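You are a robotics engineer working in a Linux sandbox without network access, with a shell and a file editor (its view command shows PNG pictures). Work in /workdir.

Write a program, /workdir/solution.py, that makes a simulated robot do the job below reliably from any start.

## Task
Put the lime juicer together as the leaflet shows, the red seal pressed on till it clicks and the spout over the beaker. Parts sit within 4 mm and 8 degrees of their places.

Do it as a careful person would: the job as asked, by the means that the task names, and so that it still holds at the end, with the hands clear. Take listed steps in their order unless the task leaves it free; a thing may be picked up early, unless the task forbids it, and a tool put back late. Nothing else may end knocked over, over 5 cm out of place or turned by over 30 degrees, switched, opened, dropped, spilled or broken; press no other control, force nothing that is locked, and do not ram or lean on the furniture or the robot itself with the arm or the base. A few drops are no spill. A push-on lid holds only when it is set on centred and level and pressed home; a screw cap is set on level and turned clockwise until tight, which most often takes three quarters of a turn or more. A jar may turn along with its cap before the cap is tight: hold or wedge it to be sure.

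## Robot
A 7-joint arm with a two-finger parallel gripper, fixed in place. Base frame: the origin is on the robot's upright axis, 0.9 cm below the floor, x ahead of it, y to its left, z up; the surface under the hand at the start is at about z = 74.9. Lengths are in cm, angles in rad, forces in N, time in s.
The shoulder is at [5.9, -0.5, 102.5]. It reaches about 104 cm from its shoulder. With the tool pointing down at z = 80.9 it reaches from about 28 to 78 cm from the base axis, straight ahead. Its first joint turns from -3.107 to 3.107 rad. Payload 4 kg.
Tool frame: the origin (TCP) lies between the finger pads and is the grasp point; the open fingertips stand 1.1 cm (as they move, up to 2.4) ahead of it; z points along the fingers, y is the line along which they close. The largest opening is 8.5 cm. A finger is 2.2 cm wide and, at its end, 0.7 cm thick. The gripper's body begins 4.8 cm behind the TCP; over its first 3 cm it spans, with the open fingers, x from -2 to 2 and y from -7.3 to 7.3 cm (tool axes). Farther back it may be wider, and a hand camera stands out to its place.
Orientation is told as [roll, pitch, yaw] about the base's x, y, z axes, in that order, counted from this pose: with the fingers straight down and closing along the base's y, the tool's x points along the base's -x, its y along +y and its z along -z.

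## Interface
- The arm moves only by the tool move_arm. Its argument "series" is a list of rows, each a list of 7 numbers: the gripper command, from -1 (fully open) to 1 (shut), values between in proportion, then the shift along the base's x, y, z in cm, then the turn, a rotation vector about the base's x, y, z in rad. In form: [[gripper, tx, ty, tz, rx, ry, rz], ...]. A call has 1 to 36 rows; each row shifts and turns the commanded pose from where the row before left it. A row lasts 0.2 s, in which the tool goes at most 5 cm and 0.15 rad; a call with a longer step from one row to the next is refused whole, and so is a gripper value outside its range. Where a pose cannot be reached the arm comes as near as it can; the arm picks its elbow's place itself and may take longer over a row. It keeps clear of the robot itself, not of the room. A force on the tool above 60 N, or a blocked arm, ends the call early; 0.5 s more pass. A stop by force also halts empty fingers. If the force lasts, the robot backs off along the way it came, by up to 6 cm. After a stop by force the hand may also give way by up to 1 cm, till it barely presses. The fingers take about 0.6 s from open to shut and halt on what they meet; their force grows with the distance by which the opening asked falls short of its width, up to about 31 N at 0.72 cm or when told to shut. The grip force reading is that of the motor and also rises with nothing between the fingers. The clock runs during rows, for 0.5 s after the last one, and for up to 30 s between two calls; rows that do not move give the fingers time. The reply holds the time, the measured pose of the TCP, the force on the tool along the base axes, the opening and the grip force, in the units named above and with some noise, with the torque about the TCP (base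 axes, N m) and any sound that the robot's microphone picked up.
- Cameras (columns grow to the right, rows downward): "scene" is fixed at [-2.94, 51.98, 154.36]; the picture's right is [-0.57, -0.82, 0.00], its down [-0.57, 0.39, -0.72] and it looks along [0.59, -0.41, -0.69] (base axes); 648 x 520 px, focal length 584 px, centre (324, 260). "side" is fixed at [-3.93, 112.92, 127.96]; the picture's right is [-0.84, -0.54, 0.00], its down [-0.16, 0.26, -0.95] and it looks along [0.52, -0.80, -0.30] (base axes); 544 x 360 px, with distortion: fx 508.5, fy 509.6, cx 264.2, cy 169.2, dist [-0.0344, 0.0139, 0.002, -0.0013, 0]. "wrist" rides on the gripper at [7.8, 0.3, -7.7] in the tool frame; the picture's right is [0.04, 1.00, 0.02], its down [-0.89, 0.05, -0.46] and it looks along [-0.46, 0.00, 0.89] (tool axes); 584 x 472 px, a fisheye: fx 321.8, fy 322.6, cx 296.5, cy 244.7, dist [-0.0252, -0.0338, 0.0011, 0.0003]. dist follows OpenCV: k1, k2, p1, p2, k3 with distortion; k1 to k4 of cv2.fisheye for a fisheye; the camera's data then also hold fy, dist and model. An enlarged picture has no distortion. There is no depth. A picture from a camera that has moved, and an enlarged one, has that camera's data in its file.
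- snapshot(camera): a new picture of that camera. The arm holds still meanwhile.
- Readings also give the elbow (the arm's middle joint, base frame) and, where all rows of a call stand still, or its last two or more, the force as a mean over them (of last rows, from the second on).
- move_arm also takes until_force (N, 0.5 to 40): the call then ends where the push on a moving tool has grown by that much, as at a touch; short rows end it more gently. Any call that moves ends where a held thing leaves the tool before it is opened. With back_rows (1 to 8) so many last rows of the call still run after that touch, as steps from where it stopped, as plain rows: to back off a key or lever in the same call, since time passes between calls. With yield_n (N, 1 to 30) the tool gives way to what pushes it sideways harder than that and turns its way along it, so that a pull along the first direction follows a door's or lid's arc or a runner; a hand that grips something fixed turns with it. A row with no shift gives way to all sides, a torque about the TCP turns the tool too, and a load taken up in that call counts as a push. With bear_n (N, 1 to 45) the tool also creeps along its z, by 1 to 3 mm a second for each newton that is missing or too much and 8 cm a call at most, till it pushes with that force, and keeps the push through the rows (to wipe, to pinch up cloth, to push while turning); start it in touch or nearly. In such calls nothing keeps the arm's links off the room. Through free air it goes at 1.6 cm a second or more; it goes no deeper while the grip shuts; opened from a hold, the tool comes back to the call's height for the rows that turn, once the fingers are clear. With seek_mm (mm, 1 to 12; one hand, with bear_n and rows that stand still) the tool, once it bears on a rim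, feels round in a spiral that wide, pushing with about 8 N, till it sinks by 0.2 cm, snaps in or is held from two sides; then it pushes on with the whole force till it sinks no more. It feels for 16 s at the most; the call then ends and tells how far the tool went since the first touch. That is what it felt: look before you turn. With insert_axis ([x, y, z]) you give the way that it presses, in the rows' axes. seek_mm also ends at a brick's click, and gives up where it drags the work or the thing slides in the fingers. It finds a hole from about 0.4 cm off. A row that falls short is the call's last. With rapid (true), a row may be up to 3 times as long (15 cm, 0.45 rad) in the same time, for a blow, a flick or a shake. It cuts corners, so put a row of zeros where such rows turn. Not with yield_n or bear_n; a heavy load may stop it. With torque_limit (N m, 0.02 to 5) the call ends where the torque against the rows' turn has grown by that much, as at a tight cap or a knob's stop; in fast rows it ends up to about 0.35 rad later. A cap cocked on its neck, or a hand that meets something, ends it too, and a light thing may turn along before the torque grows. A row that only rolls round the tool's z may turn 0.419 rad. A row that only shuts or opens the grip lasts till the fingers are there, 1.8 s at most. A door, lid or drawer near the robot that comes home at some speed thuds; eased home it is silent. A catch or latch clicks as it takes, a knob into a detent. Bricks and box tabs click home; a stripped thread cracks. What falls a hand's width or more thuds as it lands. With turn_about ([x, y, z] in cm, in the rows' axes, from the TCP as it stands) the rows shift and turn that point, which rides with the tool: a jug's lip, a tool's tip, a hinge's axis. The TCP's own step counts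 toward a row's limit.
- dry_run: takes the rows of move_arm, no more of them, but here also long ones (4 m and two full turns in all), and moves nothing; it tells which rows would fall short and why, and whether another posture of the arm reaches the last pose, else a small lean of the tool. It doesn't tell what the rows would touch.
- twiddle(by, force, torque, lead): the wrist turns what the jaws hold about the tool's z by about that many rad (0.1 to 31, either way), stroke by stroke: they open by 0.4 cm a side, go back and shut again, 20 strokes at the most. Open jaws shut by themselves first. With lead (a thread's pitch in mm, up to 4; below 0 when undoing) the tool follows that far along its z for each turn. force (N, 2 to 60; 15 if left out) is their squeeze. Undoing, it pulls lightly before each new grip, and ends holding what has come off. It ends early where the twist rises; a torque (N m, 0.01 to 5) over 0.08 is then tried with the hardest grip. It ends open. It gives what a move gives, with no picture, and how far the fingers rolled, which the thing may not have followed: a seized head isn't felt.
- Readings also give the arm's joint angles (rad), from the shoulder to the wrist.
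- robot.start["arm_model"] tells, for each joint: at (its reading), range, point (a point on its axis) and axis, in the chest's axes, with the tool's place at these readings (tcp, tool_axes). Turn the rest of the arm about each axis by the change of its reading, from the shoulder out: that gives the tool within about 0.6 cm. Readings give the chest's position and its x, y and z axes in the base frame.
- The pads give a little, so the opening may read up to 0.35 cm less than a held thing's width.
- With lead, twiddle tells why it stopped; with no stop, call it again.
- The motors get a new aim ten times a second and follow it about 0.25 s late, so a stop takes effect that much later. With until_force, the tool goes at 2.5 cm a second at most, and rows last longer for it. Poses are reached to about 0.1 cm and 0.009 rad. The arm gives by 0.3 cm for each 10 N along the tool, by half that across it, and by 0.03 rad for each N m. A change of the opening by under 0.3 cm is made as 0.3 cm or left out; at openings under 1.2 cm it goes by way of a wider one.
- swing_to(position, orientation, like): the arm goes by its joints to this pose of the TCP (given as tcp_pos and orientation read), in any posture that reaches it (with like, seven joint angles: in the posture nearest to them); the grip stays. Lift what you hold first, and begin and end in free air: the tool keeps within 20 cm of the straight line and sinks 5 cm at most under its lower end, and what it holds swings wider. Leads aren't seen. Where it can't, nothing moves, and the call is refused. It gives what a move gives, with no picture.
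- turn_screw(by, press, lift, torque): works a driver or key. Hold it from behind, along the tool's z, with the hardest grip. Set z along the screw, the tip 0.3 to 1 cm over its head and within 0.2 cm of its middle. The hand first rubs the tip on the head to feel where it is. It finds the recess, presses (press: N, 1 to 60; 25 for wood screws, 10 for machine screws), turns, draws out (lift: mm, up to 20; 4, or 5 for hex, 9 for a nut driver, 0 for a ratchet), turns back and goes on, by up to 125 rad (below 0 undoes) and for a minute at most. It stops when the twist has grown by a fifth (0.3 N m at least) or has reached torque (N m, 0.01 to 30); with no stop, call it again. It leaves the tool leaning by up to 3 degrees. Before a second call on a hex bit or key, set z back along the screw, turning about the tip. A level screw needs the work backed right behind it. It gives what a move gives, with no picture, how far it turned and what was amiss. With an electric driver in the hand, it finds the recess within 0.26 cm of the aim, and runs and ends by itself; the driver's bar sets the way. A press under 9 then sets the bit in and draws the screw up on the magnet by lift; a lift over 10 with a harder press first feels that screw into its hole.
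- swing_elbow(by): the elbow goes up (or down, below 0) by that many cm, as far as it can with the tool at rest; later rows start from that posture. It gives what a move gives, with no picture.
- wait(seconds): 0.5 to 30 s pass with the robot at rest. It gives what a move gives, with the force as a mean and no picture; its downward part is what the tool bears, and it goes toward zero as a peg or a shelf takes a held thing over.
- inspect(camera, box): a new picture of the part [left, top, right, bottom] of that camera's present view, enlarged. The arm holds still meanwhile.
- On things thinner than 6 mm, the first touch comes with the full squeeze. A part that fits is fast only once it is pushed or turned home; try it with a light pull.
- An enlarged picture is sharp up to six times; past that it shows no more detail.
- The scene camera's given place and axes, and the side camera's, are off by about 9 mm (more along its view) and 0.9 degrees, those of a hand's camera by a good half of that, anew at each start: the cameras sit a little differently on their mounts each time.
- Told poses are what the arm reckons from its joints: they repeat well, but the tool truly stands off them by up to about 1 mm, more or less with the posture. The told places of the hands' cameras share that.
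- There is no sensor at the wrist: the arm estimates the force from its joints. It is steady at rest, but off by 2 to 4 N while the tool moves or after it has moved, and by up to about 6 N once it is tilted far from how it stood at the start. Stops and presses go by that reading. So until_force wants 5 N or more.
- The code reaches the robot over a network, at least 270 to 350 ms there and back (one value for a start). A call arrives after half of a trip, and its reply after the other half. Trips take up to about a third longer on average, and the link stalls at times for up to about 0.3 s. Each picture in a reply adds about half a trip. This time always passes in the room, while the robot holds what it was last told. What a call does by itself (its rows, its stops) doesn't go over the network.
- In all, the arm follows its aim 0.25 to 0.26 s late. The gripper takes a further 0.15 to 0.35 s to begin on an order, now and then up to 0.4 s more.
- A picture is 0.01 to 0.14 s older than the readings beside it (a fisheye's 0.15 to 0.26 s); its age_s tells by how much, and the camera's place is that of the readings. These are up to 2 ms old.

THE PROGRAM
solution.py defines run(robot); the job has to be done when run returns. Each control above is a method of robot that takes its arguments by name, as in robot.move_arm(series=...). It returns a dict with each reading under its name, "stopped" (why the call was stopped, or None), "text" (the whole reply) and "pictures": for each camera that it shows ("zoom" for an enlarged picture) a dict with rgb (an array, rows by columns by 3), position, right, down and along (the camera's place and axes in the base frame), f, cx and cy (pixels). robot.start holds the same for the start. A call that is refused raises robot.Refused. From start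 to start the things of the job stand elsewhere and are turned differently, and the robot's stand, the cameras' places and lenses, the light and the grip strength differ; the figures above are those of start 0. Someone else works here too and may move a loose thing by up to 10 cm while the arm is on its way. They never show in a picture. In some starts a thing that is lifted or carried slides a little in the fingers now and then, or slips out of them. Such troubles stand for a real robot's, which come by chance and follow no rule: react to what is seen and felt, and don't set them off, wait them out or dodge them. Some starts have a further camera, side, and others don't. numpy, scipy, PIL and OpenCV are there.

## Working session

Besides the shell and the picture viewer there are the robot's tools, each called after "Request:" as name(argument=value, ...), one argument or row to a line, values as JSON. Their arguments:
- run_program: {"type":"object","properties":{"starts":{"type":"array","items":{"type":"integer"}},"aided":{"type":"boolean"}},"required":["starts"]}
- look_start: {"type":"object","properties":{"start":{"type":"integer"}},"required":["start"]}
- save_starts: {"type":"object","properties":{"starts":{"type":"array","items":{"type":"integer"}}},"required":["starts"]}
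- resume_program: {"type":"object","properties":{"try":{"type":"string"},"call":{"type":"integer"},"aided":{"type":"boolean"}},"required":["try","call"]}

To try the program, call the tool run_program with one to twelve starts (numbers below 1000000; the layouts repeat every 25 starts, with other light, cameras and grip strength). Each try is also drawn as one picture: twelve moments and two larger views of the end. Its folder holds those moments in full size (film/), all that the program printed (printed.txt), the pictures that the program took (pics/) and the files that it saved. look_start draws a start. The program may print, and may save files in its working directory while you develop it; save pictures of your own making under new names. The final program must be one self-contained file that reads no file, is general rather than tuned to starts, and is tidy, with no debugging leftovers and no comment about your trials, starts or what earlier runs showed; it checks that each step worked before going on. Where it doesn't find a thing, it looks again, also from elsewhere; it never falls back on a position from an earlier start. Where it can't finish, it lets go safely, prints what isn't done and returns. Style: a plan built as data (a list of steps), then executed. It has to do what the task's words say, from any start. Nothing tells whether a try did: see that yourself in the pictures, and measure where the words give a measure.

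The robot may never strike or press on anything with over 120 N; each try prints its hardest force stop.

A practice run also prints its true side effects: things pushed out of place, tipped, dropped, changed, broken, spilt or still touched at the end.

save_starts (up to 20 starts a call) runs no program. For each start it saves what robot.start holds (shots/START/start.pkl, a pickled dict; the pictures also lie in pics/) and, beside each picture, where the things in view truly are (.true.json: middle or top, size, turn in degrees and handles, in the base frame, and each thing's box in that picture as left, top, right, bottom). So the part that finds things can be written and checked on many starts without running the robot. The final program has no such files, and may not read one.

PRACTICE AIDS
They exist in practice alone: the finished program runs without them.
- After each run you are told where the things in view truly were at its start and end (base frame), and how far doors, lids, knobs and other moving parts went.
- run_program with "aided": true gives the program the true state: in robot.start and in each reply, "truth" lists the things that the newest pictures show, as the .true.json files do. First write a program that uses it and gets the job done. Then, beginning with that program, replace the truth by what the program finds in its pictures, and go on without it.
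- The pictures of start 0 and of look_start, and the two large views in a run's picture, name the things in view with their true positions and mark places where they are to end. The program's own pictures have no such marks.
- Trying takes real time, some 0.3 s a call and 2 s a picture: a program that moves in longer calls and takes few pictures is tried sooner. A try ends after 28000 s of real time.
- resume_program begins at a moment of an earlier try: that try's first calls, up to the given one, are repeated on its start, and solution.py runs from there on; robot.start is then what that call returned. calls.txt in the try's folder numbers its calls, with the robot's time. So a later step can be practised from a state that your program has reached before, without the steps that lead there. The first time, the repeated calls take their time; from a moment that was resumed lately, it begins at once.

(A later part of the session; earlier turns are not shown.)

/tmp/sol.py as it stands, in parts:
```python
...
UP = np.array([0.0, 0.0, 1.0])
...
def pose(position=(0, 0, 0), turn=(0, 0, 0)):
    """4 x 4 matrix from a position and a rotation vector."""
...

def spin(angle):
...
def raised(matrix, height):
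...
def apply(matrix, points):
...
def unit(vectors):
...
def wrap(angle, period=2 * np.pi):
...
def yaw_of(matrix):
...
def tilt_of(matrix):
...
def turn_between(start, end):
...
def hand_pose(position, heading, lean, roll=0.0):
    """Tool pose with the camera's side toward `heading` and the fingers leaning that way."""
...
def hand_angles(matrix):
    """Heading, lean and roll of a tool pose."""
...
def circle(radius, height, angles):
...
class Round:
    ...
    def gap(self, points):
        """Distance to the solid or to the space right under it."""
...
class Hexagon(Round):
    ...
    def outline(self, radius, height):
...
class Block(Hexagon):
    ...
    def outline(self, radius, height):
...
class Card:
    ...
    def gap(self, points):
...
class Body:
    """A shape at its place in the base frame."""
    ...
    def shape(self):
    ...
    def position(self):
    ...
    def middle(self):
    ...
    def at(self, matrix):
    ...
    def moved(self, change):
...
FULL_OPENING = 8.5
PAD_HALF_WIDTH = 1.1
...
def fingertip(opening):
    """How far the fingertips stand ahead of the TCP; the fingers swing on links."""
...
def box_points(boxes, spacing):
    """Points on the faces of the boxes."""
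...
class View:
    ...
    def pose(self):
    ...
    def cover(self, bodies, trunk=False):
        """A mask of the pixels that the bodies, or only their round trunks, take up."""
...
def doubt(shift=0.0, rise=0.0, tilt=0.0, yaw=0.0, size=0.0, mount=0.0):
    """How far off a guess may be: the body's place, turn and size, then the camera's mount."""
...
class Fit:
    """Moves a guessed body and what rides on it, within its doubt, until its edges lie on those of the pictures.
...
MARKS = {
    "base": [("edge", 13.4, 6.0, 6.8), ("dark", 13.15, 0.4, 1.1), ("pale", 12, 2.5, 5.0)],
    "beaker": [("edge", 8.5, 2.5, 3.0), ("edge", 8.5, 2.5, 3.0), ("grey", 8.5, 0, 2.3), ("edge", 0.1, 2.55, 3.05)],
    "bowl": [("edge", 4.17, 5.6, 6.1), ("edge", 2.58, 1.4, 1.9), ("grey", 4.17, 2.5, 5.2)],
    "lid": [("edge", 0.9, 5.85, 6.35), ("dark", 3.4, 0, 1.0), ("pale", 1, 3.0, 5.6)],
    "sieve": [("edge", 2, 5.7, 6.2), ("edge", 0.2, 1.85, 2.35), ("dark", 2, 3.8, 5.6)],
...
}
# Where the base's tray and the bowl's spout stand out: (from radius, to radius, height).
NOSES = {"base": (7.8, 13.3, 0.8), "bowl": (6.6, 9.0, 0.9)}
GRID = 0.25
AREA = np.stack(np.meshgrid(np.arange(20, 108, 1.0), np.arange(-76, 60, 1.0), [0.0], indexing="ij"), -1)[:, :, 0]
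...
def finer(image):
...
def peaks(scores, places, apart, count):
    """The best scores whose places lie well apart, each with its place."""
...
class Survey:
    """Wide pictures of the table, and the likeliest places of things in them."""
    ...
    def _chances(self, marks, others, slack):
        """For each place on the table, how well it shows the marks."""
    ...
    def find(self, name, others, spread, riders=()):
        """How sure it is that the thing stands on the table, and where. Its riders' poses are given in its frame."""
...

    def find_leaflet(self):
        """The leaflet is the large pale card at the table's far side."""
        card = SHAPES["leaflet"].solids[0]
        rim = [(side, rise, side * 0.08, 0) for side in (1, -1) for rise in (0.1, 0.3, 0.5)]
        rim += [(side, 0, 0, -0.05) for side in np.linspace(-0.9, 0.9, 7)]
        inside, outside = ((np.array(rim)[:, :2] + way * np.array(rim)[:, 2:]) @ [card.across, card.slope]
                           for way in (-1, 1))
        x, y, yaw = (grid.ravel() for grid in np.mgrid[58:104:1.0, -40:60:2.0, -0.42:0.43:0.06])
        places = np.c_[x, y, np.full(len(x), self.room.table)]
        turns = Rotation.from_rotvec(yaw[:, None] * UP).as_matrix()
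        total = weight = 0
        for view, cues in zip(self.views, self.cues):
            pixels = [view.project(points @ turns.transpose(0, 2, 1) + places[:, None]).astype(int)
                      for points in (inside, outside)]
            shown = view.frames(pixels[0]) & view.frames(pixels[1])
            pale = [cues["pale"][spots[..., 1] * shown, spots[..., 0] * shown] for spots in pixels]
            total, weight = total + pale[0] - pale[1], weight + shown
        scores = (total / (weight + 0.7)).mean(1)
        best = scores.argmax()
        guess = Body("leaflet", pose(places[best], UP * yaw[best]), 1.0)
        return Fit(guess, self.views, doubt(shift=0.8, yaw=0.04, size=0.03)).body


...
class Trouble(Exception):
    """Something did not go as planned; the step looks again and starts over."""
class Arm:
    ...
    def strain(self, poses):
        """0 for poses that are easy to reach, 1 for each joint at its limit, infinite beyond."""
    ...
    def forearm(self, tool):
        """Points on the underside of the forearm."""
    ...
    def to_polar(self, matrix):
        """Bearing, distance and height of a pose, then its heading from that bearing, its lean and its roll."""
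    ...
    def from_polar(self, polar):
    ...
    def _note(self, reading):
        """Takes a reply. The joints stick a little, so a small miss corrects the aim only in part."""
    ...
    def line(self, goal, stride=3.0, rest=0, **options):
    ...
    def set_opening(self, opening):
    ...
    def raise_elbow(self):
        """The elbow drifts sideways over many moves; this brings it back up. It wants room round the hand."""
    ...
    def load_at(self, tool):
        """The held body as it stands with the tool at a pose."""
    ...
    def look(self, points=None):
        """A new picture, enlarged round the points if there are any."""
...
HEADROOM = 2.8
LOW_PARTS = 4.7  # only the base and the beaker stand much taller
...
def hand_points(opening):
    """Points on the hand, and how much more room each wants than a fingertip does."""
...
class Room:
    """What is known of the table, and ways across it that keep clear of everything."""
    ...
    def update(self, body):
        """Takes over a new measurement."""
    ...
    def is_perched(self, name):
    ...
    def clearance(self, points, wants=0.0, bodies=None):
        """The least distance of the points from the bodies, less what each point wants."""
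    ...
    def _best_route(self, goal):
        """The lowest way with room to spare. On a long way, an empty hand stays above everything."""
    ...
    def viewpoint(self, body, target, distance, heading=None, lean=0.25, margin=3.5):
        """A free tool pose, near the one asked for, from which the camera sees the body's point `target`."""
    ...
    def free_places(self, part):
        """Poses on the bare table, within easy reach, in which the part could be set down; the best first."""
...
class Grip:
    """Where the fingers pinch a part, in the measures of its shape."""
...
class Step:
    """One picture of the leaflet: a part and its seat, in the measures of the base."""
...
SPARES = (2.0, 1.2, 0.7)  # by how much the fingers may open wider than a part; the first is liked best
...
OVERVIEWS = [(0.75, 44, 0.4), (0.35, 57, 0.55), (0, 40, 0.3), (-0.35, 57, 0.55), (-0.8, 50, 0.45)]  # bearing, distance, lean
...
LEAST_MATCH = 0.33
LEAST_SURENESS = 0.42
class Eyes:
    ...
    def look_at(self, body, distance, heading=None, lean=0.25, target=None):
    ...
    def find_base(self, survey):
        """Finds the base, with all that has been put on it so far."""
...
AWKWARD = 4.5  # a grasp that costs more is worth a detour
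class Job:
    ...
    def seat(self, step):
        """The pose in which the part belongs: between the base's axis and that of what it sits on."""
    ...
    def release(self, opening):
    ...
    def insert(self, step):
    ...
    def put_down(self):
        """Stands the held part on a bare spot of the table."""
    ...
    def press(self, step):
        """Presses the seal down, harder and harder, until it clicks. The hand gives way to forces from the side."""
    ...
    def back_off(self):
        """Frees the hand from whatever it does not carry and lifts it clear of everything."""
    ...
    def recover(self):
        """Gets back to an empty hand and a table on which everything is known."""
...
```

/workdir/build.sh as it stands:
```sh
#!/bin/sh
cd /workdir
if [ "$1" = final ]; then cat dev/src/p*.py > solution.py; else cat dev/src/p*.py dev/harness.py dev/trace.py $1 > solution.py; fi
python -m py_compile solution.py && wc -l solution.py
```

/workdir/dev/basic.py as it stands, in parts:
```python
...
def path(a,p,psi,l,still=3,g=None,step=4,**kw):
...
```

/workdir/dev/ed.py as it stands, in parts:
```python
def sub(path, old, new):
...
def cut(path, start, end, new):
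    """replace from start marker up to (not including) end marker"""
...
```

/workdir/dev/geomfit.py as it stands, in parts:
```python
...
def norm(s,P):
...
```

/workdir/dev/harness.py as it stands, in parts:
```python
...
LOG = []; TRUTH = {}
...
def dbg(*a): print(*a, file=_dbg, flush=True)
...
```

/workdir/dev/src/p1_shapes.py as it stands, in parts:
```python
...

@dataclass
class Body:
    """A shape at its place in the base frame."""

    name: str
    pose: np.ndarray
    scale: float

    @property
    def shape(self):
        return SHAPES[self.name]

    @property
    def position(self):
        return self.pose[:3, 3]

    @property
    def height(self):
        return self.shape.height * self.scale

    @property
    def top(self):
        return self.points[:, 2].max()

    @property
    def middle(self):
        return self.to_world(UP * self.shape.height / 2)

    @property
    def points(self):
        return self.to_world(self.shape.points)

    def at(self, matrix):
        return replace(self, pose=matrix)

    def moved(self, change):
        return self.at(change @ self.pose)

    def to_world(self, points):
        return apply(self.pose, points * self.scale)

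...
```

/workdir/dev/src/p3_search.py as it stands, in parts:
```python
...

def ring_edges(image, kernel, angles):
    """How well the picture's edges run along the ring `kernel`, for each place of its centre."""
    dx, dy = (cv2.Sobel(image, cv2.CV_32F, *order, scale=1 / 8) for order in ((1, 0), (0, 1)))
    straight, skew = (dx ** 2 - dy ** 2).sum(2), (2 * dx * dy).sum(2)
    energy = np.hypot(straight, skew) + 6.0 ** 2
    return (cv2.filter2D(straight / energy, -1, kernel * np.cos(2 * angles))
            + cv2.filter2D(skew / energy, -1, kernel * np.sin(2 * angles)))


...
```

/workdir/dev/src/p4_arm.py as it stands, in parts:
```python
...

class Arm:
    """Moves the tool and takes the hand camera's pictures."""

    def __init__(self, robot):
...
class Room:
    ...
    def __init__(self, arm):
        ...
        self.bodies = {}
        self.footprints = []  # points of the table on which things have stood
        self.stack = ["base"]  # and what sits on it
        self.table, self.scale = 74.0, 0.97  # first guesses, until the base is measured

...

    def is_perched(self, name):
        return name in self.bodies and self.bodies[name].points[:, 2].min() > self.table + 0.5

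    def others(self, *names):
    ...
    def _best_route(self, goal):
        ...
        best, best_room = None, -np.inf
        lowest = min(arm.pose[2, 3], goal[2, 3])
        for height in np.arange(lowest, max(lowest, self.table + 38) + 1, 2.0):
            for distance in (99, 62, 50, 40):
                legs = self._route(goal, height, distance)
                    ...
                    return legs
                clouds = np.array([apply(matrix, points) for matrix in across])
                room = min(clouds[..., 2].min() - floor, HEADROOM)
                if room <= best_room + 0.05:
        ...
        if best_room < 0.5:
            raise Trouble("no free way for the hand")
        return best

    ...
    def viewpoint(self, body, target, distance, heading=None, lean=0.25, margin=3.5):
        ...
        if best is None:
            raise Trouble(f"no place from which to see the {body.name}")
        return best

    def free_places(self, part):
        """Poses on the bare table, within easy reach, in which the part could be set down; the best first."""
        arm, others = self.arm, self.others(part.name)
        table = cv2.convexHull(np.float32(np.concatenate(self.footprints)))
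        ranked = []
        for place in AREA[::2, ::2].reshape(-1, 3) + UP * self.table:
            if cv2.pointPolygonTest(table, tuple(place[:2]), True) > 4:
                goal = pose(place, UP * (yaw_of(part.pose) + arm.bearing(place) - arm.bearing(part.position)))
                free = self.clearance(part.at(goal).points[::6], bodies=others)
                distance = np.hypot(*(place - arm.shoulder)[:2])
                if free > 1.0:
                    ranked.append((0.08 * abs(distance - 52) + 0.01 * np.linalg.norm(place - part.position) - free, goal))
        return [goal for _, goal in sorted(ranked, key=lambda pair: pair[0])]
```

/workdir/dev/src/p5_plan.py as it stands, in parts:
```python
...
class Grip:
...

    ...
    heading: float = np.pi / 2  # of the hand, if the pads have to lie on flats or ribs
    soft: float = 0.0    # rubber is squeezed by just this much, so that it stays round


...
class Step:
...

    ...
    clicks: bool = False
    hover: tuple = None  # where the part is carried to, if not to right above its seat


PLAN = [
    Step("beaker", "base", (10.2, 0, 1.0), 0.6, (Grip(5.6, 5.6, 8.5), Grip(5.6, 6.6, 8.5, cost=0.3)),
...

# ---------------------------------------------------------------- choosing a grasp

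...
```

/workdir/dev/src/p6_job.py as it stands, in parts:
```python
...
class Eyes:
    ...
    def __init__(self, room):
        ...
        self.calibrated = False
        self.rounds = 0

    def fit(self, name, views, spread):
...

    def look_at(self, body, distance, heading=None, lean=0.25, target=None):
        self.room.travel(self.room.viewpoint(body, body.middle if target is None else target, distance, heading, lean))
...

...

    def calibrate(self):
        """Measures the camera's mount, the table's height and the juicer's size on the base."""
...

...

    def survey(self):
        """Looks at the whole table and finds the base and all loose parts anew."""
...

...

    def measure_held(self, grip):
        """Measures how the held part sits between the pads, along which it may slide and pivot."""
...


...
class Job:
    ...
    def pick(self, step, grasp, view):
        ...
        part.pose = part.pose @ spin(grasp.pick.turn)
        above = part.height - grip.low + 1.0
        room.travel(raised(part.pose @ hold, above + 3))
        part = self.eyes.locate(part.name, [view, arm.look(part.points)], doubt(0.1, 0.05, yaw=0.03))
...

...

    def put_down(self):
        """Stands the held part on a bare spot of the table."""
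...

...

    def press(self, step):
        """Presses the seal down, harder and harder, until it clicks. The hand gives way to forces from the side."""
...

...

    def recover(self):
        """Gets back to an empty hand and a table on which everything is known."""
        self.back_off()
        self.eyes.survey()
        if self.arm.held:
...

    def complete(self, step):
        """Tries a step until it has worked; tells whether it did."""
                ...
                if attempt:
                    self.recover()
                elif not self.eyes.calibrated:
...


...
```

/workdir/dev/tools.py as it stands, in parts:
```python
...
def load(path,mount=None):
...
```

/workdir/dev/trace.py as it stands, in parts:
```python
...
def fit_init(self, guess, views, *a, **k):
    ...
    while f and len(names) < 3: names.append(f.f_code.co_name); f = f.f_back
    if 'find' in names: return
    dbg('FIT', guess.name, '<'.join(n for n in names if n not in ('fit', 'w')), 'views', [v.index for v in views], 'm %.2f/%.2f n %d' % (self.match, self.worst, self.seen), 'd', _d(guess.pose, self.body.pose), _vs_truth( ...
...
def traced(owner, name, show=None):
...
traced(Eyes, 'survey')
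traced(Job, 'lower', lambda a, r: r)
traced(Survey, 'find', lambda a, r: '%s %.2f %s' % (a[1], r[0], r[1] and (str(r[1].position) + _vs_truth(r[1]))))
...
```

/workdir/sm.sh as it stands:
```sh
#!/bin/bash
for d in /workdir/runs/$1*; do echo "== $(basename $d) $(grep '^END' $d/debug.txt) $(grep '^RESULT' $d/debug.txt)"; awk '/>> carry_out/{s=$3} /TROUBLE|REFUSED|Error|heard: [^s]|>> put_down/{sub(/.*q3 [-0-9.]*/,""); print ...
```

View /tmp/a.png

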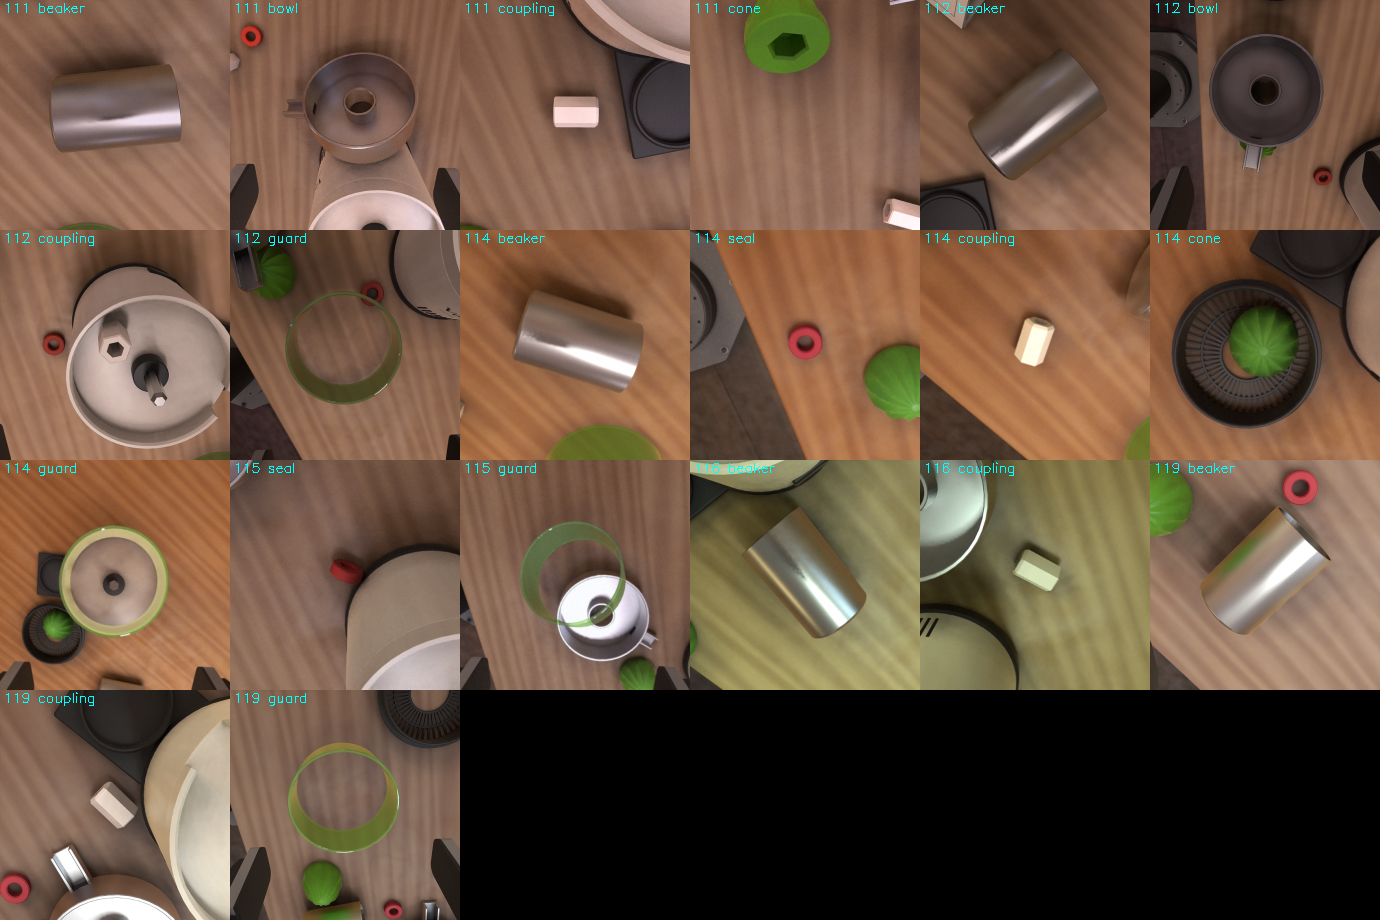

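```bash
cd /workdir && python - <<'EOF'
import sys; sys.path.insert(0,'dev')
from ed import *
sub(p3, "# Where the base's tray", '''# The colour by which a part shows however it lies, and the radius of that patch.
PATCHES = {"beaker": ("grey", 3.0), "bowl": ("grey", 5.0), "lid": ("pale", 5.0), "sieve": ("dark", 5.5),
           "guard": ("green", 6.5), "cone": ("green", 2.2), "coupling": ("pale", 1.1), "seal": ("red", 1.1)}
# Where the base's tray''')
sub(p3, '''    def find_leaflet(self):''', '''    def spots(self, name, others):
        """Points near the table or on the juicer that have the part's colour and belong to no other thing."""
        cue, radius = PATCHES[name]
        alike = [body for body in others if cue not in ("red", "green") or PATCHES.get(body.name, [""])[0] == cue]
        places, chances = [], []
        for height in (1.2, 3.2, 5.5):
            places.append(finer(AREA) + UP * (self.room.table + height * self.room.scale))
            patch = self._chances([(cue, height, 0, radius)], alike, GRID)
            chances.append(patch - self._chances([(cue, height, 1.6 * radius, 2 * radius)], alike, GRID) / 2)
        return [(chance, place) for chance, place in peaks(np.array(chances), np.array(places), 2 * radius + 3, 3) if chance > 0.1]

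    def find_leaflet(self):''')
EOF
cat > dev/t_spots.py <<'EOF'
import sys; sys.path.insert(0,'/workdir/dev')
from tools import *
from types import SimpleNamespace as NS
def cases(pat='runs/017*/log.pkl',all=False):
  for p in sorted(glob.glob(pat)):
    V,L=load(p); m=L['views'][-1]['mount']
    for v in V: v.mount=m
    for i,l in enumerate(L['views']):
        d=l.get('drop')
        if d and (all or d['end']-i>5):
            t=L['views'][i+4]['truth'][d['part']]
            yield p[14:17],d['part'],V[i:i+5],V[i+5:d['end']],NS(table=d['table'],scale=d['scale']),[Body(*b) for n,b in d['bodies'].items() if n!=d['part']],t
if __name__=='__main__':
  for s,n,W,C,room,others,t in cases():
    t0=time.time(); S=Survey(W,room).spots(n,others)
    print(s,n,t['tilt'],*['%.2f %s'%(c,(q-t['centre']).round(1)) for c,q in S],'%.1f'%(time.time()-t0))
EOF
python dev/t_spots.py
```

```text
111 beaker 90 0.71 [-0.2  0.1  0.4] 0.64 [-31.8  13.6   2.7] 0.63 [-26.4  -3.4   0.4] 1.8
111 bowl 56 0.67 [  9.6 -46.1  -4.6] 0.66 [ 28.3 -20.1  -0.2] 0.64 [-34.3 -42.9  -4.6] 1.6
111 coupling 90 0.75 [-0.  -0.   0.1] 0.69 [  1.7 -15.8   4.5] 0.67 [  6.5 -19.5   4.5] 1.4
111 cone 132 0.80 [-0.7 -2.7 -1. ] 0.47 [ -7.9 -39.5   3.4] 0.45 [ -0.7 -35.5  -1. ] 1.3
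112 beaker 90 0.82 [0.9 0.4 0.4] 0.65 [15.1 12.1 -1.6] 0.62 [-49.4 -13.9  -1.6] 1.8
112 bowl 20 0.71 [1.2 2.1 1. ] 0.67 [47.7 -6.9  1. ] 0.61 [ 47.7 -82.2  -3.3] 1.7
112 coupling 180 0.61 [ 38.7   1.6 -12.4] 0.60 [ 29.    1.1 -12.4] 0.59 [-22.3 -73.4 -12.4] 1.3
112 guard 4 0.50 [ 60.9 -33.1   2.6] 0.44 [ 60.9 -17.1   2.6] 0.32 [-0.5 -0.1  0.3] 1.4
114 beaker 90 0.78 [ 0.2 -0.2  0.5] 0.62 [42.5 34.5  0.5] 0.57 [-21.3  15.8   2.7] 1.8
114 seal 180 0.71 [ 0.2 -0.   0.7] 0.20 [3.  1.7 4.9] 0.20 [ 57.7 -61.5   0.7] 1.1
114 coupling 90 0.63 [ 9.7 -1.4  4.4] 0.62 [ -6.8 -46.4   0.2] 0.61 [ -6.8 -40.4   0.2] 1.4
114 cone 0 0.79 [ 0.1 -0.1  0.7] 0.57 [22.1 65.   0.7] 0.54 [ -9.2 -35.1   0.7] 1.4
114 guard 0 0.35 [14.2 67.8 -8.6] 0.30 [-11.1   1.4 -12.8] 0.25 [ 4.9 -0.6 -8.6] 1.3
115 seal 90 0.72 [ 0.1 -0.1 -0.1] 0.37 [46.7 37.9  4. ] 0.29 [ 43.8 -60.1  -0.1] 1.0
115 guard 28 0.69 [ 62.4 -30.3  -3.5] 0.61 [ 62.4 -53.   -1.6] 0.35 [-0.5 -0.  -1.6] 1.4
116 beaker 90 0.63 [ 44.3 -51.9   2.6] 0.62 [25.3 69.7 -1.5] 0.62 [ 57.8 -23.8  -1.5] 1.8
116 coupling 90 0.75 [ 0.4 -0.5  0.2] 0.60 [13.9  3.   0.2] 0.60 [-20.1 -15.5   0.2] 1.4
119 beaker 90 0.63 [-15.   23.    0.4] 0.61 [53.7 19.  -1.5] 0.57 [-13.5  11.2   2.7] 1.8
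119 coupling 90 0.77 [-0.2  0.1  0.2] 0.61 [-16.   -0.4   4.4] 0.60 [38.8 13.8  0.2] 1.4
119 guard 180 0.20 [0.1 0.4 0.7] 0.20 [ -3.1 -15.3  -1.2] 1.5
```

```bash
cd /workdir && python - <<'EOF'
import sys; sys.path.insert(0,'dev')
from ed import *
cut(p3, '    def spots(self, name, others):', '    def find_leaflet', '''    def spots(self, name, others, earlier):
        """The likeliest points at which the part's colour has appeared since earlier pictures from the same places."""
        cue, radius = PATCHES[name]
        alike = [body for body in others if cue not in ("red", "green") or PATCHES.get(body.name, [""])[0] == cue]
        for view, cues, before in zip(self.views, self.cues, earlier):
            cues["new"] = cues[cue] * (0.25 + 0.75 * changes(before.rgb, view.rgb)) * (1 - 0.6 * view.cover(alike))
        places, chances = [], []
        for height in (1.2, 3.2, 5.5, (self.room.skyline - self.room.table) / self.room.scale - 1.5):
            places.append(finer(AREA) + UP * (self.room.table + height * self.room.scale))
            patch, rim = (self._chances([("new", height, *radii)], [], GRID)
                          for radii in ((0, radius), (1.6 * radius, 2 * radius)))
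            chances.append(patch - rim)
        return [place for chance, place in peaks(np.array(chances), np.array(places), radius + 5, 3) if chance > 0.04]

''')
sub(p3, '''def ring_edges(image, kernel, angles):''', '''def changes(before, now):
    """How much each pixel differs (0 to 1) from all pixels near it in an earlier picture."""
    before, now = (np.log(cv2.blur(rgb, (3, 3)).astype(np.float32) + 16) for rgb in (before, now))
    now -= np.median(now - before, (0, 1))
    near = np.ones((7, 7))
    return np.clip(np.maximum(now - cv2.dilate(before, near), cv2.erode(before, near) - now).max(2) / 0.08 - 0.5, 0, 1)


def ring_edges(image, kernel, angles):''')
open(p3,'a').write('''

def fit_any_way(part, tilts, views, others):
    """The best fit of a part whose middle is about known, and which may lie at any of the tilts in any direction."""
    centred = pose(-UP * part.height / 2)
    guesses = [part.at(pose(part.middle, UP * direction) @ pose(turn=(0, tilt, 0)) @ centred) for tilt in tilts
               for direction in np.linspace(0, 2 * np.pi, int(15 * np.sin(tilt)) + 1, endpoint=False)]
    slack = 0.5 + part.shape.radius / 8
    fits = sorted((Fit(guess, views, doubt(slack, slack, 0.15, 0.15), others) for guess in guesses),
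                  key=lambda fit: -fit.match)
    guesses = [fit.body.at(fit.body.pose @ spin(turn))
               for fit in fits[:3] for turn in np.arange(0, part.shape.repeat + 0.01, 0.36)]
    return max((Fit(guess, views, doubt(0.2, 0.2, 0.06, 0.15), others) for guess in guesses), key=lambda fit: fit.match)
''')

# ---- arm / room
sub(p4, '''        lowest = min(arm.pose[2, 3], goal[2, 3])
''', '''        lowest = (max if arm.held else min)(arm.pose[2, 3], goal[2, 3])
''')
sub(p4, "for distance in (99, 62, 50, 40):", "for distance in (99, 62, 50, 42):")
sub(p4, '''                clouds = np.array([apply(matrix, points) for matrix in across])
''', '''                if arm.held and distance < 99 and min(self.inland(matrix[:3, 3]) for matrix in across) < 2:
                    break
                clouds = np.array([apply(matrix, points) for matrix in across])
''')
sub(p4, '''        self.footprints = []  # points of the table on which things have stood
''', '''        self.outline = np.zeros((0, 2), np.float32)  # of the part of the table on which things have stood
''')
sub(p4, '''    def is_perched(self, name):
        return name in self.bodies and self.bodies[name].points[:, 2].min() > self.table + 0.5
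''', '''    def stands(self, body):
        """Whether the body stands upright on the bare table."""
        return abs(body.position[2] - self.table) < 0.2 and tilt_of(body.pose) < 0.25 / body.shape.radius

    def is_on_stack(self, name):
        body = self.bodies.get(name)
        return body is not None and body.position[2] > self.table + 0.6 and self.bodies["base"].gap(
            body.middle[None] * [1, 1, 0] + UP * self.table)[0] == 0

    def inland(self, point):
        """How far a point lies within the table's known outline."""
        return cv2.pointPolygonTest(self.outline, tuple(point[:2]), True)
''')
cut(p4, '    def free_places(self, part):', None, '''    def free_places(self, part):
        """Points on the bare table, within easy reach, at which the part could be set down; the best first."""
        radius = np.linalg.norm(part.points - part.middle, axis=1).max()
        disc = np.concatenate([circle(share * radius, 0, np.arange(0, 6.2, 0.3)) for share in (0.3, 0.7, 1)])
        ranked = []
        for place in AREA[::2, ::2].reshape(-1, 3) + UP * self.table:
            if self.inland(place) > 4:
                distance = np.hypot(*(place - self.arm.shoulder)[:2])
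                cost = 0.08 * abs(distance - 52) + 0.01 * np.linalg.norm(place - part.position)
                ranked.append((cost - self.clearance(place + disc) - self.clearance(place + disc / 2), place))
        return [place for _, place in sorted(ranked, key=lambda pair: pair[0])]
''')

# ---- plan
sub(p5, '''    soft: float = 0.0 ''', '''    past: float = np.inf  # how far the pads may reach past the axis of a part that lies on its side
    soft: float = 0.0 ''')
sub(p5, '''    hover: tuple = None ''', '''    tilts: tuple = (0.75, 1.05)  # at which it may come to lie after a fall
    steady: float = 0.6          # the tilt from which it still falls back on its foot
    hover: tuple = None ''')
cut(p5, 'PLAN = [', '# ---------------------------------------------------------------- choosing', '''ON_SIDE, ON_HEAD = np.pi / 2, np.pi
PLAN = [
    Step("beaker", "base", (10.2, 0, 1.0), 0.6, (Grip(5.6, 5.6, 8.5), Grip(5.6, 6.6, 8.5, cost=0.3)),
         tilts=(ON_SIDE, ON_HEAD), steady=0.25, hover=(13.7, 0, 8.5)),
    Step("seal", "base", (0, 0, 13.2), 3.4,
         (Grip(2.6, 0.15, 0.85, soft=0.27), Grip(2.6, -0.6, 0.85, cost=4.0, past=0.9, soft=0.27)),
         clicks=True, tilts=(0.9, ON_SIDE), steady=0.9),
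    Step("bowl", "base", (0, 0, 12.0), 2.2, (Grip(3.7, 0.75, 2.6), Grip(0.3, 2.2, 4.2, offset=5.85, cost=2.0)),
         period=2 * np.pi),
    Step("sieve", "bowl", (0, 0, 14.55), 1.7, (Grip(0.25, 2.15, 3.1, offset=5.45),)),
    Step("coupling", "base", (0, 0, 14.1), 2.5,
         (Grip(2.0, 1.3, 3.0), Grip(2.3, 0.4, 3.0, cost=4.0, heading=0.0, past=0.75)),
         period=np.pi / 3, tilts=(ON_SIDE, ON_HEAD), steady=0.25),
    Step("cone", "coupling", (0, 0, 15.3), 2.0, (Grip(5.5, 0.15, 1.1, heading=np.pi / 12),),
         period=np.pi / 6, tilts=(0.9, ON_SIDE, 2.25), steady=0.8),
    Step("guard", "sieve", (0, 0, 16.5), 1.1, (Grip(0.3, 2.8, 4.9, offset=5.85),)),
    Step("lid", "guard", (0, 0, 20.85), 0.65, (Grip(2.6, 1.8, 3.4),)),
]


''')
cut(p5, '@dataclass\nclass Reach:', None, '''@dataclass
class Reach:
    """A way to have the hand on a part: which way round the part counts, and how wide the fingers open."""

    cost: float = np.inf
    turn: float = 0.0
    opening: float = FULL_OPENING


@dataclass
class Grasp:
    grip: Grip
    hold: np.ndarray  # the tool in the part's frame
    pick: Reach
    place: Reach
    cost: float


def hold_on(grip, scale, heading, lean, side):
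    """The tool in the part's frame, with the pinched place in the middle of the pads' overlap."""
    tool = hand_pose((0, 0, 0), 0, lean)
    tip = fingertip(grip.width * scale)
    pad = apply(tool, box_points([((-PAD_HALF_WIDTH, 0, tip - 3.7), (PAD_HALF_WIDTH, 0, tip))], 0.1))
    lift = grip.low * scale - pad[:, 2].min()
    ahead = max(pad[pad[:, 2] + lift <= grip.high * scale, 0].mean(), pad[:, 0].max() - grip.past * scale)
    return spin(heading) @ pose((-ahead, side * grip.offset * scale, lift)) @ tool


def best_reach(room, body, grip, hold, period, budget=np.inf, axis=None, extra_cost=0.0):
    """The easiest way round the axis (the body's own, if none is given) to have the hand on it, coming from above."""
    arm, others = room.arm, room.others(body.name)
    turns = np.arange(0, 2 * np.pi - 0.01, period or np.pi / 12)
    pivot = body.pose if axis is None else axis
    poses = np.array([pivot @ spin(turn) @ inverse(pivot) @ body.pose for turn in turns])
    tools = poses @ hold
    _, _, _, twists, _, rolls = np.transpose([arm.to_polar(tool) for tool in tools])
    beside_stack = np.hypot(*(body.middle - room.bodies["base"].middle)[:2]) < body.shape.radius + 11
    rise = max(room.skyline + 3 - body.position[2], 7) if beside_stack else 7
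    costs = np.maximum(arm.strain(tools), arm.strain(raised(tools, rise))) + 0.1 * twists ** 2 + extra_cost
    costs += np.where(abs(rolls) < 0.22, 20 * rolls ** 2, np.inf)
    way_down = UP * np.c_[[0, 1.5, 3, 5][:4 if tilt_of(body.pose) > 0.15 else 1]]
    best = Reach(budget)
    for k in np.argsort(costs):
        if costs[k] >= best.cost:
            break
        turned = body.at(poses[k])
        if room.clearance(arm.forearm(tools[k])) < 2 or (axis is not None and room.clearance(turned.points) < 0.6):
            continue
        for spare in SPARES:
            opening = round(min(grip.width * body.scale + spare, FULL_OPENING), 1)
            points, wants = hand_points(opening)
            cloud = apply(tools[k], points)
            if (cloud[:, 2] - wants).min() < room.table + 0.05:
                continue
            free = room.clearance(cloud, wants, others)
            cost = costs[k] + 0.3 / spare + 0.3 / np.clip(free, 0.01, 1.2)
            if cost < best.cost and free > 0.2 and (turned.gap(cloud + way_down[:, None]) - wants).min() > 0.05:
                best = Reach(cost, turns[k], opening)
            if free > 1.2:
                break
    return best if best.cost < budget else Reach()


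def best_grasp(room, step, part, goal=None):
    """The easiest grasp that lifts the part and, if there is a goal, also sets it down there; or None."""
    headings = np.arange(24) * np.pi / 12 if part.name in NOSES else [0]
    tilt = tilt_of(part.pose) if goal is None else 0.0
    leans = [lean for lean in np.arange(-42, 42) * 0.075 if -0.32 - tilt < lean < 0.77 + tilt]
    options = [(grip.cost + 5 * lean ** 2 + abs(lean) + 20 * max(-0.5 - lean, 0), grip, heading, lean, side)
               for grip in step.grips for heading in grip.heading + np.array(headings) for lean in leans
               for side in ((1, -1) if grip.offset else (0,))]
    best = None
    for cost, grip, heading, lean, side in sorted(options, key=lambda option: option[0]):
        if part.name in NOSES:
            cost += 1.2 * max(abs(wrap(heading)) - 1.2, 0)  # the camera should see the spout
        budget = (best.cost if best else 200) - cost
        if budget < 0.4 or (goal is not None and grip.past < np.inf):
            continue
        hold = hold_on(grip, part.scale, heading, lean, side)
        pick = best_reach(room, part, grip, hold, step.period, budget)
        if pick.cost < budget:
            place = Reach(0) if goal is None else best_reach(room, part.at(goal), grip, hold, step.period,
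                                                             budget - pick.cost)
            if place.cost < np.inf:
                best = Grasp(grip, hold, pick, place, cost + pick.cost + place.cost)
    return best


def best_rest(room, step, grip):
    """The tool's pose and opening with which to leave the held part on the bare table.

    The part is stood on its foot if the hand can lean that far. Otherwise it is laid on its side,
    with its head toward the robot, from where the next grasp can stand it up.
    """
    arm = room.arm
    hand = hand_points(round(arm.opening, 1))[0]
    options = []
    for lean in np.arange(-0.75, 1.2, 0.05):
        tool = hand_pose((0, 0, 0), 0, lean)
        tilt = tilt_of(arm.load_at(tool).pose)
        if tilt < step.steady:
            options.append((tilt, tool, False))
        elif abs(tilt - min(max(step.tilts), step.tilts[0] + 1.4) if step.part == "cone" else tilt - ON_SIDE) < 0.1:
            options.append((2 + abs(lean), tool, True))
    places = room.free_places(arm.load_at(arm.pose))[:120:6]
    for _, tool, lying in sorted(options, key=lambda option: option[0]):
        part = arm.load_at(tool)
        foot = [*part.middle[:2], min(part.points[:, 2].min(), apply(tool, hand)[:, 2].min() - 0.12)]
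        for place in places:
            resting = part.moved(pose(place - foot))
            head = np.arctan2(*resting.pose[1::-1, 2]) + np.arange(24) * np.pi / 12 - arm.bearing(place)
            reach = best_reach(room, resting, grip, inverse(arm.held.pose), 0.0, axis=pose(place),
                               extra_cost=lying * 3 * (abs(wrap(head)) - 2.1) ** 2)
            if reach.cost < np.inf:
                return pose(place) @ spin(reach.turn) @ pose(-np.array(foot)) @ tool, reach.opening
    raise Trouble(f"no place to put the {step.part} down")
''')

# ---- eyes
sub(p6, '''        self.rounds = 0
''', '''        self.misses = 0  # searches in a row that did not find what was wanted
        self.first_views = {}
''')
cut(p6, '    def look_at(self, body', '    def calibrate', '''    def look_at(self, body, distance, heading=None, lean=0.25, target=None, margin=0.0):
        self.room.travel(self.room.viewpoint(body, body.middle if target is None else target, distance, heading, lean))
        return self.arm.look(body.points + margin * unit(body.points - body.middle))

    def overview(self, aside):
        """Wide pictures of the whole table."""
        arm, views = self.arm, []
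        order = 1 if arm.pose[1, 3] > 0 else -1
        for bearing, distance, lean in OVERVIEWS[::order]:
            self.room.travel(arm.from_polar([bearing + aside, distance, 114, 0, lean, 0]))
            arm.raise_elbow()
            views.append(arm.look())
        return views[::order]

''')
cut(p6, '    def survey(self):', '    def measure_held', '''    def examine(self, step, spot):
        """Looks at a spot from two sides; gives the part if it is there, however it may lie."""
        room = self.room
        part = Body(step.part, pose(spot), room.scale)
        part = part.moved(pose(-UP * part.height / 2))
        views = [self.look_at(part, 24, heading, 0.1, margin=3.0) for heading in (-1.0, 1.0)]
        fit = fit_any_way(part, (0, 0.35, *step.tilts), views, room.others())
        part = fit.body
        if min(fit.match - 0.1, fit.worst) < LEAST_MATCH or part.points[:, 2].min() < room.table - 0.4:
            return None
        if ON_HEAD in step.tilts:  # its two ends look much alike: see one of them from the front
            heading = wrap(np.arctan2(*part.pose[1::-1, 2]) - self.arm.bearing(spot), np.pi)
            views.append(self.look_at(part, 24, heading, 0.3 + np.sin(tilt_of(part.pose))))
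            ends = [Fit(way, views, doubt(0.1, 0.1, 0.03, 0.05), room.others()) for way in (part, part.flipped())]
            part = max(ends, key=lambda fit: (fit.match - LEAST_MATCH) * fit.seen).body
        return part.at(pose((*part.position[:2], room.table), UP * yaw_of(part.pose))) if room.stands(part) else part

    def survey(self, step, closely=False):
        """Looks at the whole table and finds the base and all loose parts anew, that of the step closely if asked."""
        room, held = self.room, self.arm.held
        aside = (0, 0.17, -0.17)[self.misses % 3]
        survey = Survey(self.overview(aside), room)
        earlier = self.first_views.setdefault(aside, survey.views)
        self.misses += 1
        loose = [name for name in MARKS if name not in room.stack and not room.is_on_stack(name)]
        for name in loose:
            room.bodies.pop(name, None)
        if not self.calibrated or self.fit("base", survey.views, doubt(0.1, yaw=0.01)).match < LEAST_MATCH:
            self.find_base(survey)
        for name in sorted(loose, key=lambda name: closely and name == step.part):
            sureness, body = survey.find(name, room.others(), doubt(0.3, yaw=0.15))
            if sureness > LEAST_SURENESS and not (held and name == step.part):
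                room.bodies[name] = body
        if not len(room.outline):
            room.outline = cv2.convexHull(np.float32(np.concatenate([body.points[:, :2] for body in room.others()])))
        if closely and step.part in loose and not held:
            standing = [room.bodies.pop(step.part).middle] if step.part in room.bodies else []
            spots = survey.spots(step.part, room.others(), earlier)
            spots[1:1] = [spot for spot in standing if not spots or np.linalg.norm(spot - spots[0]) > 2]
            for spot in spots:
                with suppress(NoWay):
                    part = self.examine(step, spot)
                    if part:
                        room.bodies[step.part] = part
                        break
        if held or step.part in room.bodies:
            self.misses = 0

    def locate(self, name, views, spread):
        """Measures a thing anew. A loose part that is not there any more is forgotten."""
        if not self.room.stands(self.room.bodies[name]):
            spread = np.maximum(spread, doubt(0.15, 0.15, 0.03, 0.03))
        fit = self.fit(name, views, spread)
        if fit.worst < LEAST_MATCH:
            if name not in self.room.stack:
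                del self.room.bodies[name]
            raise Trouble(f"the {name} is not where it was")
        self.room.update(fit.body)
        return fit.body

''')
sub(p1, '''    def to_world(self, points):''', '''    def flipped(self):
        return self.at(self.pose @ pose(UP * self.height, (np.pi, 0, 0)))

    def to_world(self, points):''')
sub(p4, '''class Arm:''', '''class NoWay(Trouble):
    """The hand cannot get somewhere; nothing has moved."""


class Arm:''')
sub(p4, 'raise Trouble("no free way', 'raise NoWay("no free way')
sub(p4, 'raise Trouble(f"no place from which', 'raise NoWay(f"no place from which')
# ---- job
sub(p6, '''        above = part.height - grip.low + 1.0
''', '''        above = part.top + 1.0 - apply(part.pose @ hold, hand_points(grasp.pick.opening)[0])[:, 2].min()
''')
cut(p6, '    def put_down(self):', '    def press(self', '''    def put_down(self, step):
        """Leaves the held part on a bare spot of the table."""
        arm = self.arm
        tool, opening = best_rest(self.room, step, self.grasp.grip)
        self.room.travel(raised(tool, LOW_PARTS + HEADROOM))
        if not arm.line(raised(tool, 0.8), 0.5, until_force=8):
            arm.line(raised(tool, -0.15), 0.15, rest=1, until_force=6)
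        self.release(opening)
        arm.set_opening(FULL_OPENING)

    def fetch(self, step):
        """Takes the part so that it can be carried to its seat. One that lies or is hard to get at is moved first."""
        arm, room, eyes = self.arm, self.room, self.eyes
        for moves in range(4):
            if step.part not in room.bodies:
                raise Trouble(f"the {step.part} is not found")
            view = eyes.look_at(room.bodies[step.part], 22)
            arm.raise_elbow()
            part = eyes.locate(step.part, [view], doubt(0.4, yaw=0.2))
            grasp = best_grasp(room, step, part, self.seat(step))
            if grasp and (grasp.cost < AWKWARD or moves):
                return self.pick(step, grasp, view)
            grasp = best_grasp(room, step, part)
            if grasp is None:
                break
            self.pick(step, grasp, view)
            self.put_down(step)
            if tilt_of(part.pose) > 0.1:
                part = eyes.examine(step, room.bodies.pop(step.part).middle)
                if part:
                    room.bodies[step.part] = part
        raise Trouble(f"the hand cannot get at the {step.part}")

''')
cut(p6, '    def recover(self):', '    def complete', '''    def recover(self, step):
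        """Gets back to an empty hand and a table on which everything is known."""
        self.back_off()
        self.eyes.survey(step, closely=self.eyes.calibrated)
        if self.arm.held:
            self.put_down(step)

''')
sub(p6, "self.recover()", "self.recover(step)")
sub(p6, "                    self.eyes.survey()", "                    self.eyes.survey(step)")
sub('dev/trace.py', "if 'find' in names: return", "if 'find' in names or 'fit_any_way' in names: return")
sub('dev/trace.py', "traced(Job, 'lower'", '''def _tt(b): t = TRUTH[b.name]; return 'middle %s tilt %.0f | truth %s tilt %d' % (b.middle, np.degrees(tilt_of(b.pose)), t['centre'], t['tilt'])
def _faw(a, r):
    for v in a[2]: LOG[v.index].setdefault('fits', []).append((r.body.name, r.body.pose, r.body.scale, a[0].pose))
    LOG[a[2][0].index]['hunt'] = [(b.name, b.pose, b.scale) for b in [a[0], *a[3]]]
    return 'views %s from %s m %.2f/%.2f %s' % ([v.index for v in a[2]], a[0].middle, r.match, r.worst, _tt(r.body))
traced(None, 'fit_any_way', _faw)
traced(Eyes, 'examine', lambda a, r: r and _tt(r))
traced(Survey, 'spots', lambda a, r: [(q - TRUTH[a[1]]['centre']).round(1).tolist() for q in r])
traced(None, 'best_rest', lambda a, r: 'tool %s %s tilt %.2f' % (r[0][:3, 3], hand_angles(r[0]), tilt_of(a[0].arm.load_at(r[0]).pose)))
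traced(Job, 'lower\'''')
EOF
cat > dev/exp_slip.py <<'EOF'
# ---- experiment: the whole job, with each part let go once somewhere on its way
DROPS = {'beaker', 'seal', 'bowl', 'sieve', 'coupling', 'cone', 'guard', 'lid'}
ATTEMPTS = 6
_travel = Room.travel
def travel(room, goal):
    arm = room.arm
    if not (arm.held and arm.held.name in DROPS): return _travel(room, goal)
    DROPS.remove(arm.held.name); rng = np.random.default_rng(int(abs(arm.pose[0, 3]) * 1000))
    poses = [m for leg in room._best_route(goal) if leg for m in leg + leg[-1:]][:33]
    k = int(rng.integers(0, max(len(poses) - 3, 1))); w = arm.opening
    trail = [arm.aim, *poses[:k + 3]] + [poses[:k + 3][-1]] * 2
    rows = [[arm.command if i < k else max(1 - 2 * (w + .8) / 8.5, -1), *(b - a)[:3, 3], *turn_between(a, b)] for i, (a, b) in enumerate(zip(trail, trail[1:]))]
    arm.robot.move_arm(series=np.array(rows).tolist()); arm.aim = trail[-1]; dbg('DROP', arm.held.name, k, len(poses))
    r = dict(arm.robot.move_arm(series=[[arm.command, 0, 0, 0, 0, 0, 0]] * 5)); r['stopped'] = 'the held thing left the tool'; arm._note(r)
Room.travel = travel
EOF
sed -i 's/|>> put_down/|>> put_down|>> spots|>> fit_any|>> examine|>> best_rest/' sm.sh; ./build.sh dev/exp_slip.py
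```

```text
1832 solution.py
```

Request:
run_program(
  starts=[111,112,114,116],
  aided=true,
)

```text
start 111: the program ran to its end; ended at 1114 s after 469 calls; force stops 0; side effects: none; picture: runs/018_start111/film.png
truly, at the start (base frame, cm): juicer base middle [56.2, 2.1, 81.9], turned -102.0 degrees; juice beaker middle [44.1, -13.6, 77.8], turned 91.0 degrees; juice bowl middle [60.8, 19.7, 75.7], turned 173.0 degrees; pulp sieve middle [64.3, -29.6, 75.1], turned -38.0 degrees; drive coupling middle [49.2, 18.2, 75.2], turned -121.0 degrees; reamer cone middle [34.2, -10.3, 75.8], turned 37.0 degrees; splash guard middle [37.0, -31.5, 76.1], turned 75.0 degrees; juicer lid middle [38.1, 42.5, 75.3], turned 129.0 degrees; shaft seal middle [55.2, 33.4, 74.0], turned -55.0 degrees
truly, at the end (base frame, cm): juicer base middle [56.2, 2.1, 81.9], turned -102.0 degrees; juice beaker middle [54.9, -4.3, 78.8], turned -178.0 degrees; juice bowl middle [56.6, 4.0, 87.7], turned -102.0 degrees; pulp sieve middle [56.9, 5.6, 89.8], turned -6.0 degrees; drive coupling middle [32.8, 36.0, 74.6], turned 36.0 degrees; reamer cone middle [34.2, -10.3, 75.8], turned 37.0 degrees; splash guard middle [37.0, -31.5, 76.1], turned 75.0 degrees; juicer lid middle [38.1, 42.5, 75.3], turned 129.0 degrees; shaft seal middle [56.9, 5.6, 87.3], turned -75.0 degrees
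beaker: the beaker has slipped out of the fingers
seal: the seal has slipped out of the fingers
seal: the seal has slipped out of the fingers
bowl: the bowl has slipped out of the fingers
sieve: the sieve has slipped out of the fingers
coupling: the coupling has slipped out of the fingers
coupling: the hand cannot get at the coupling
coupling: the hand cannot get at the coupling
coupling: the hand cannot get at the coupling
coupling: the hand cannot get at the coupling
coupling: the hand cannot get at the coupling
Not done: coupling, cone, guard, lid

start 112: the program ran to its end; ended at 1391 s after 569 calls; force stops 0; side effects: none; picture: runs/018_start112/film.png
truly, at the start (base frame, cm): juicer base middle [63.9, 5.3, 81.4], turned -37.0 degrees; juice beaker middle [45.9, -16.9, 77.3], turned -142.0 degrees; juice bowl middle [60.6, 33.0, 75.2], turned -113.0 degrees; pulp sieve middle [42.2, 37.2, 74.6], turned 12.0 degrees; drive coupling middle [49.3, -7.2, 74.7], turned 61.0 degrees; reamer cone middle [41.6, 13.7, 75.3], turned -102.0 degrees; splash guard middle [67.3, -19.4, 75.6], turned 34.0 degrees; juicer lid middle [41.9, -32.4, 74.8], turned 159.0 degrees; shaft seal middle [44.1, 8.6, 73.5], turned -146.0 degrees
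truly, at the end (base frame, cm): juicer base middle [63.9, 5.3, 81.4], turned -37.0 degrees; juice beaker middle [69.2, 1.3, 78.4], turned -4.0 degrees; juice bowl middle [62.3, 6.5, 87.2], turned -36.0 degrees; pulp sieve middle [61.0, 7.5, 89.3], turned -26.0 degrees; drive coupling middle [60.9, 7.4, 88.9], turned -97.0 degrees; reamer cone middle [51.6, 11.6, 75.3], turned -114.0 degrees; splash guard middle [67.2, -20.0, 75.6], turned 35.0 degrees; juicer lid middle [41.9, -32.4, 74.8], turned 159.0 degrees; shaft seal middle [61.0, 7.5, 86.8], turned -90.0 degrees
beaker: the beaker has slipped out of the fingers
seal: the seal has slipped out of the fingers
bowl: the bowl has slipped out of the fingers
sieve: the sieve has slipped out of the fingers
coupling: the coupling has slipped out of the fingers
cone: the cone has slipped out of the fingers
cone: the cone is not found
cone: the cone is not found
solution.py:496: RuntimeWarning: overflow encountered in cast
  for k in range(DIRECTIONS)]).astype(np.float16)
cone: the cone is not found
cone: the cone is not found
cone: the hand cannot get at the cone
Not done: cone, guard, lid

start 114: the program ran to its end; ended at 399 s after 147 calls; force stops 0; side effects: none; picture: runs/018_start114/film.png
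truly, at the start (base frame, cm): juicer base middle [73.2, -6.0, 82.4], turned 123.0 degrees; juice beaker middle [54.5, -13.1, 78.5], turned 145.0 degrees; juice bowl middle [74.6, 20.6, 76.5], turned -54.0 degrees; pulp sieve middle [82.7, -28.2, 75.9], turned -131.0 degrees; drive coupling middle [46.8, -21.1, 76.0], turned -60.0 degrees; reamer cone middle [49.9, -3.8, 76.6], turned 46.0 degrees; splash guard middle [51.6, -36.0, 76.8], turned 70.0 degrees; juicer lid middle [52.9, 36.4, 76.1], turned 172.0 degrees; shaft seal middle [46.3, 1.8, 74.9], turned 23.0 degrees
truly, at the end (base frame, cm): juicer base middle [73.2, -6.0, 82.4], turned 123.0 degrees; juice beaker middle [66.0, -9.1, 77.1], turned 172.0 degrees; juice bowl middle [74.6, 20.6, 76.5], turned -54.0 degrees; pulp sieve middle [82.7, -28.2, 75.9], turned -131.0 degrees; drive coupling middle [46.8, -21.1, 76.0], turned -60.0 degrees; reamer cone middle [49.3, -3.7, 76.6], turned 45.0 degrees; splash guard middle [51.6, -36.0, 76.8], turned 70.0 degrees; juicer lid middle [52.9, 36.4, 76.1], turned 172.0 degrees; shaft seal middle [46.3, 1.8, 74.9], turned 23.0 degrees
beaker: the beaker is not where it was
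beaker: the beaker has slipped out of the fingers
beaker: the hand cannot get at the beaker
beaker: the hand cannot get at the beaker
beaker: the hand cannot get at the beaker
beaker: the hand cannot get at the beaker
Not done: beaker, seal, bowl, sieve, coupling, cone, guard, lid

start 116: the program ran to its end; ended at 536 s after 224 calls; force stops 0; side effects: none; picture: runs/018_start116/film.png
truly, at the start (base frame, cm): juicer base middle [45.8, -13.1, 81.6], turned 162.0 degrees; juice beaker middle [41.2, -32.2, 77.8], turned -2.0 degrees; juice bowl middle [59.3, 6.4, 75.7], turned 71.0 degrees; pulp sieve middle [72.3, -36.6, 75.2], turned 109.0 degrees; drive coupling middle [67.2, -7.6, 75.2], turned 105.0 degrees; reamer cone middle [34.7, -24.6, 75.9], turned 143.0 degrees; splash guard middle [40.3, -52.4, 76.1], turned 78.0 degrees; juicer lid middle [39.2, 12.3, 75.4], turned 75.0 degrees; shaft seal middle [32.4, -10.4, 74.1], turned -94.0 degrees
truly, at the end (base frame, cm): juicer base middle [51.7, -20.4, 81.6], turned 158.0 degrees; juice beaker middle [45.8, -18.1, 78.7], turned 25.0 degrees; juice bowl middle [59.3, 6.4, 75.7], turned 71.0 degrees; pulp sieve middle [72.3, -36.6, 75.2], turned 109.0 degrees; drive coupling middle [67.2, -7.6, 75.2], turned 105.0 degrees; reamer cone middle [34.0, -24.5, 75.9], turned 142.0 degrees; splash guard middle [40.3, -52.4, 76.1], turned 78.0 degrees; juicer lid middle [39.2, 12.3, 75.4], turned 75.0 degrees; shaft seal middle [32.5, -10.3, 74.1], turned -99.0 degrees
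beaker: the base is not where it was
beaker: the beaker has slipped out of the fingers
seal: the seal has slipped out of the fingers
seal: the hand cannot get at the seal
seal: the hand cannot get at the seal
seal: the hand cannot get at the seal
seal: the hand cannot get at the seal
seal: the hand cannot get at the seal
Not done: seal, bowl, sieve, coupling, cone, guard, lid
```

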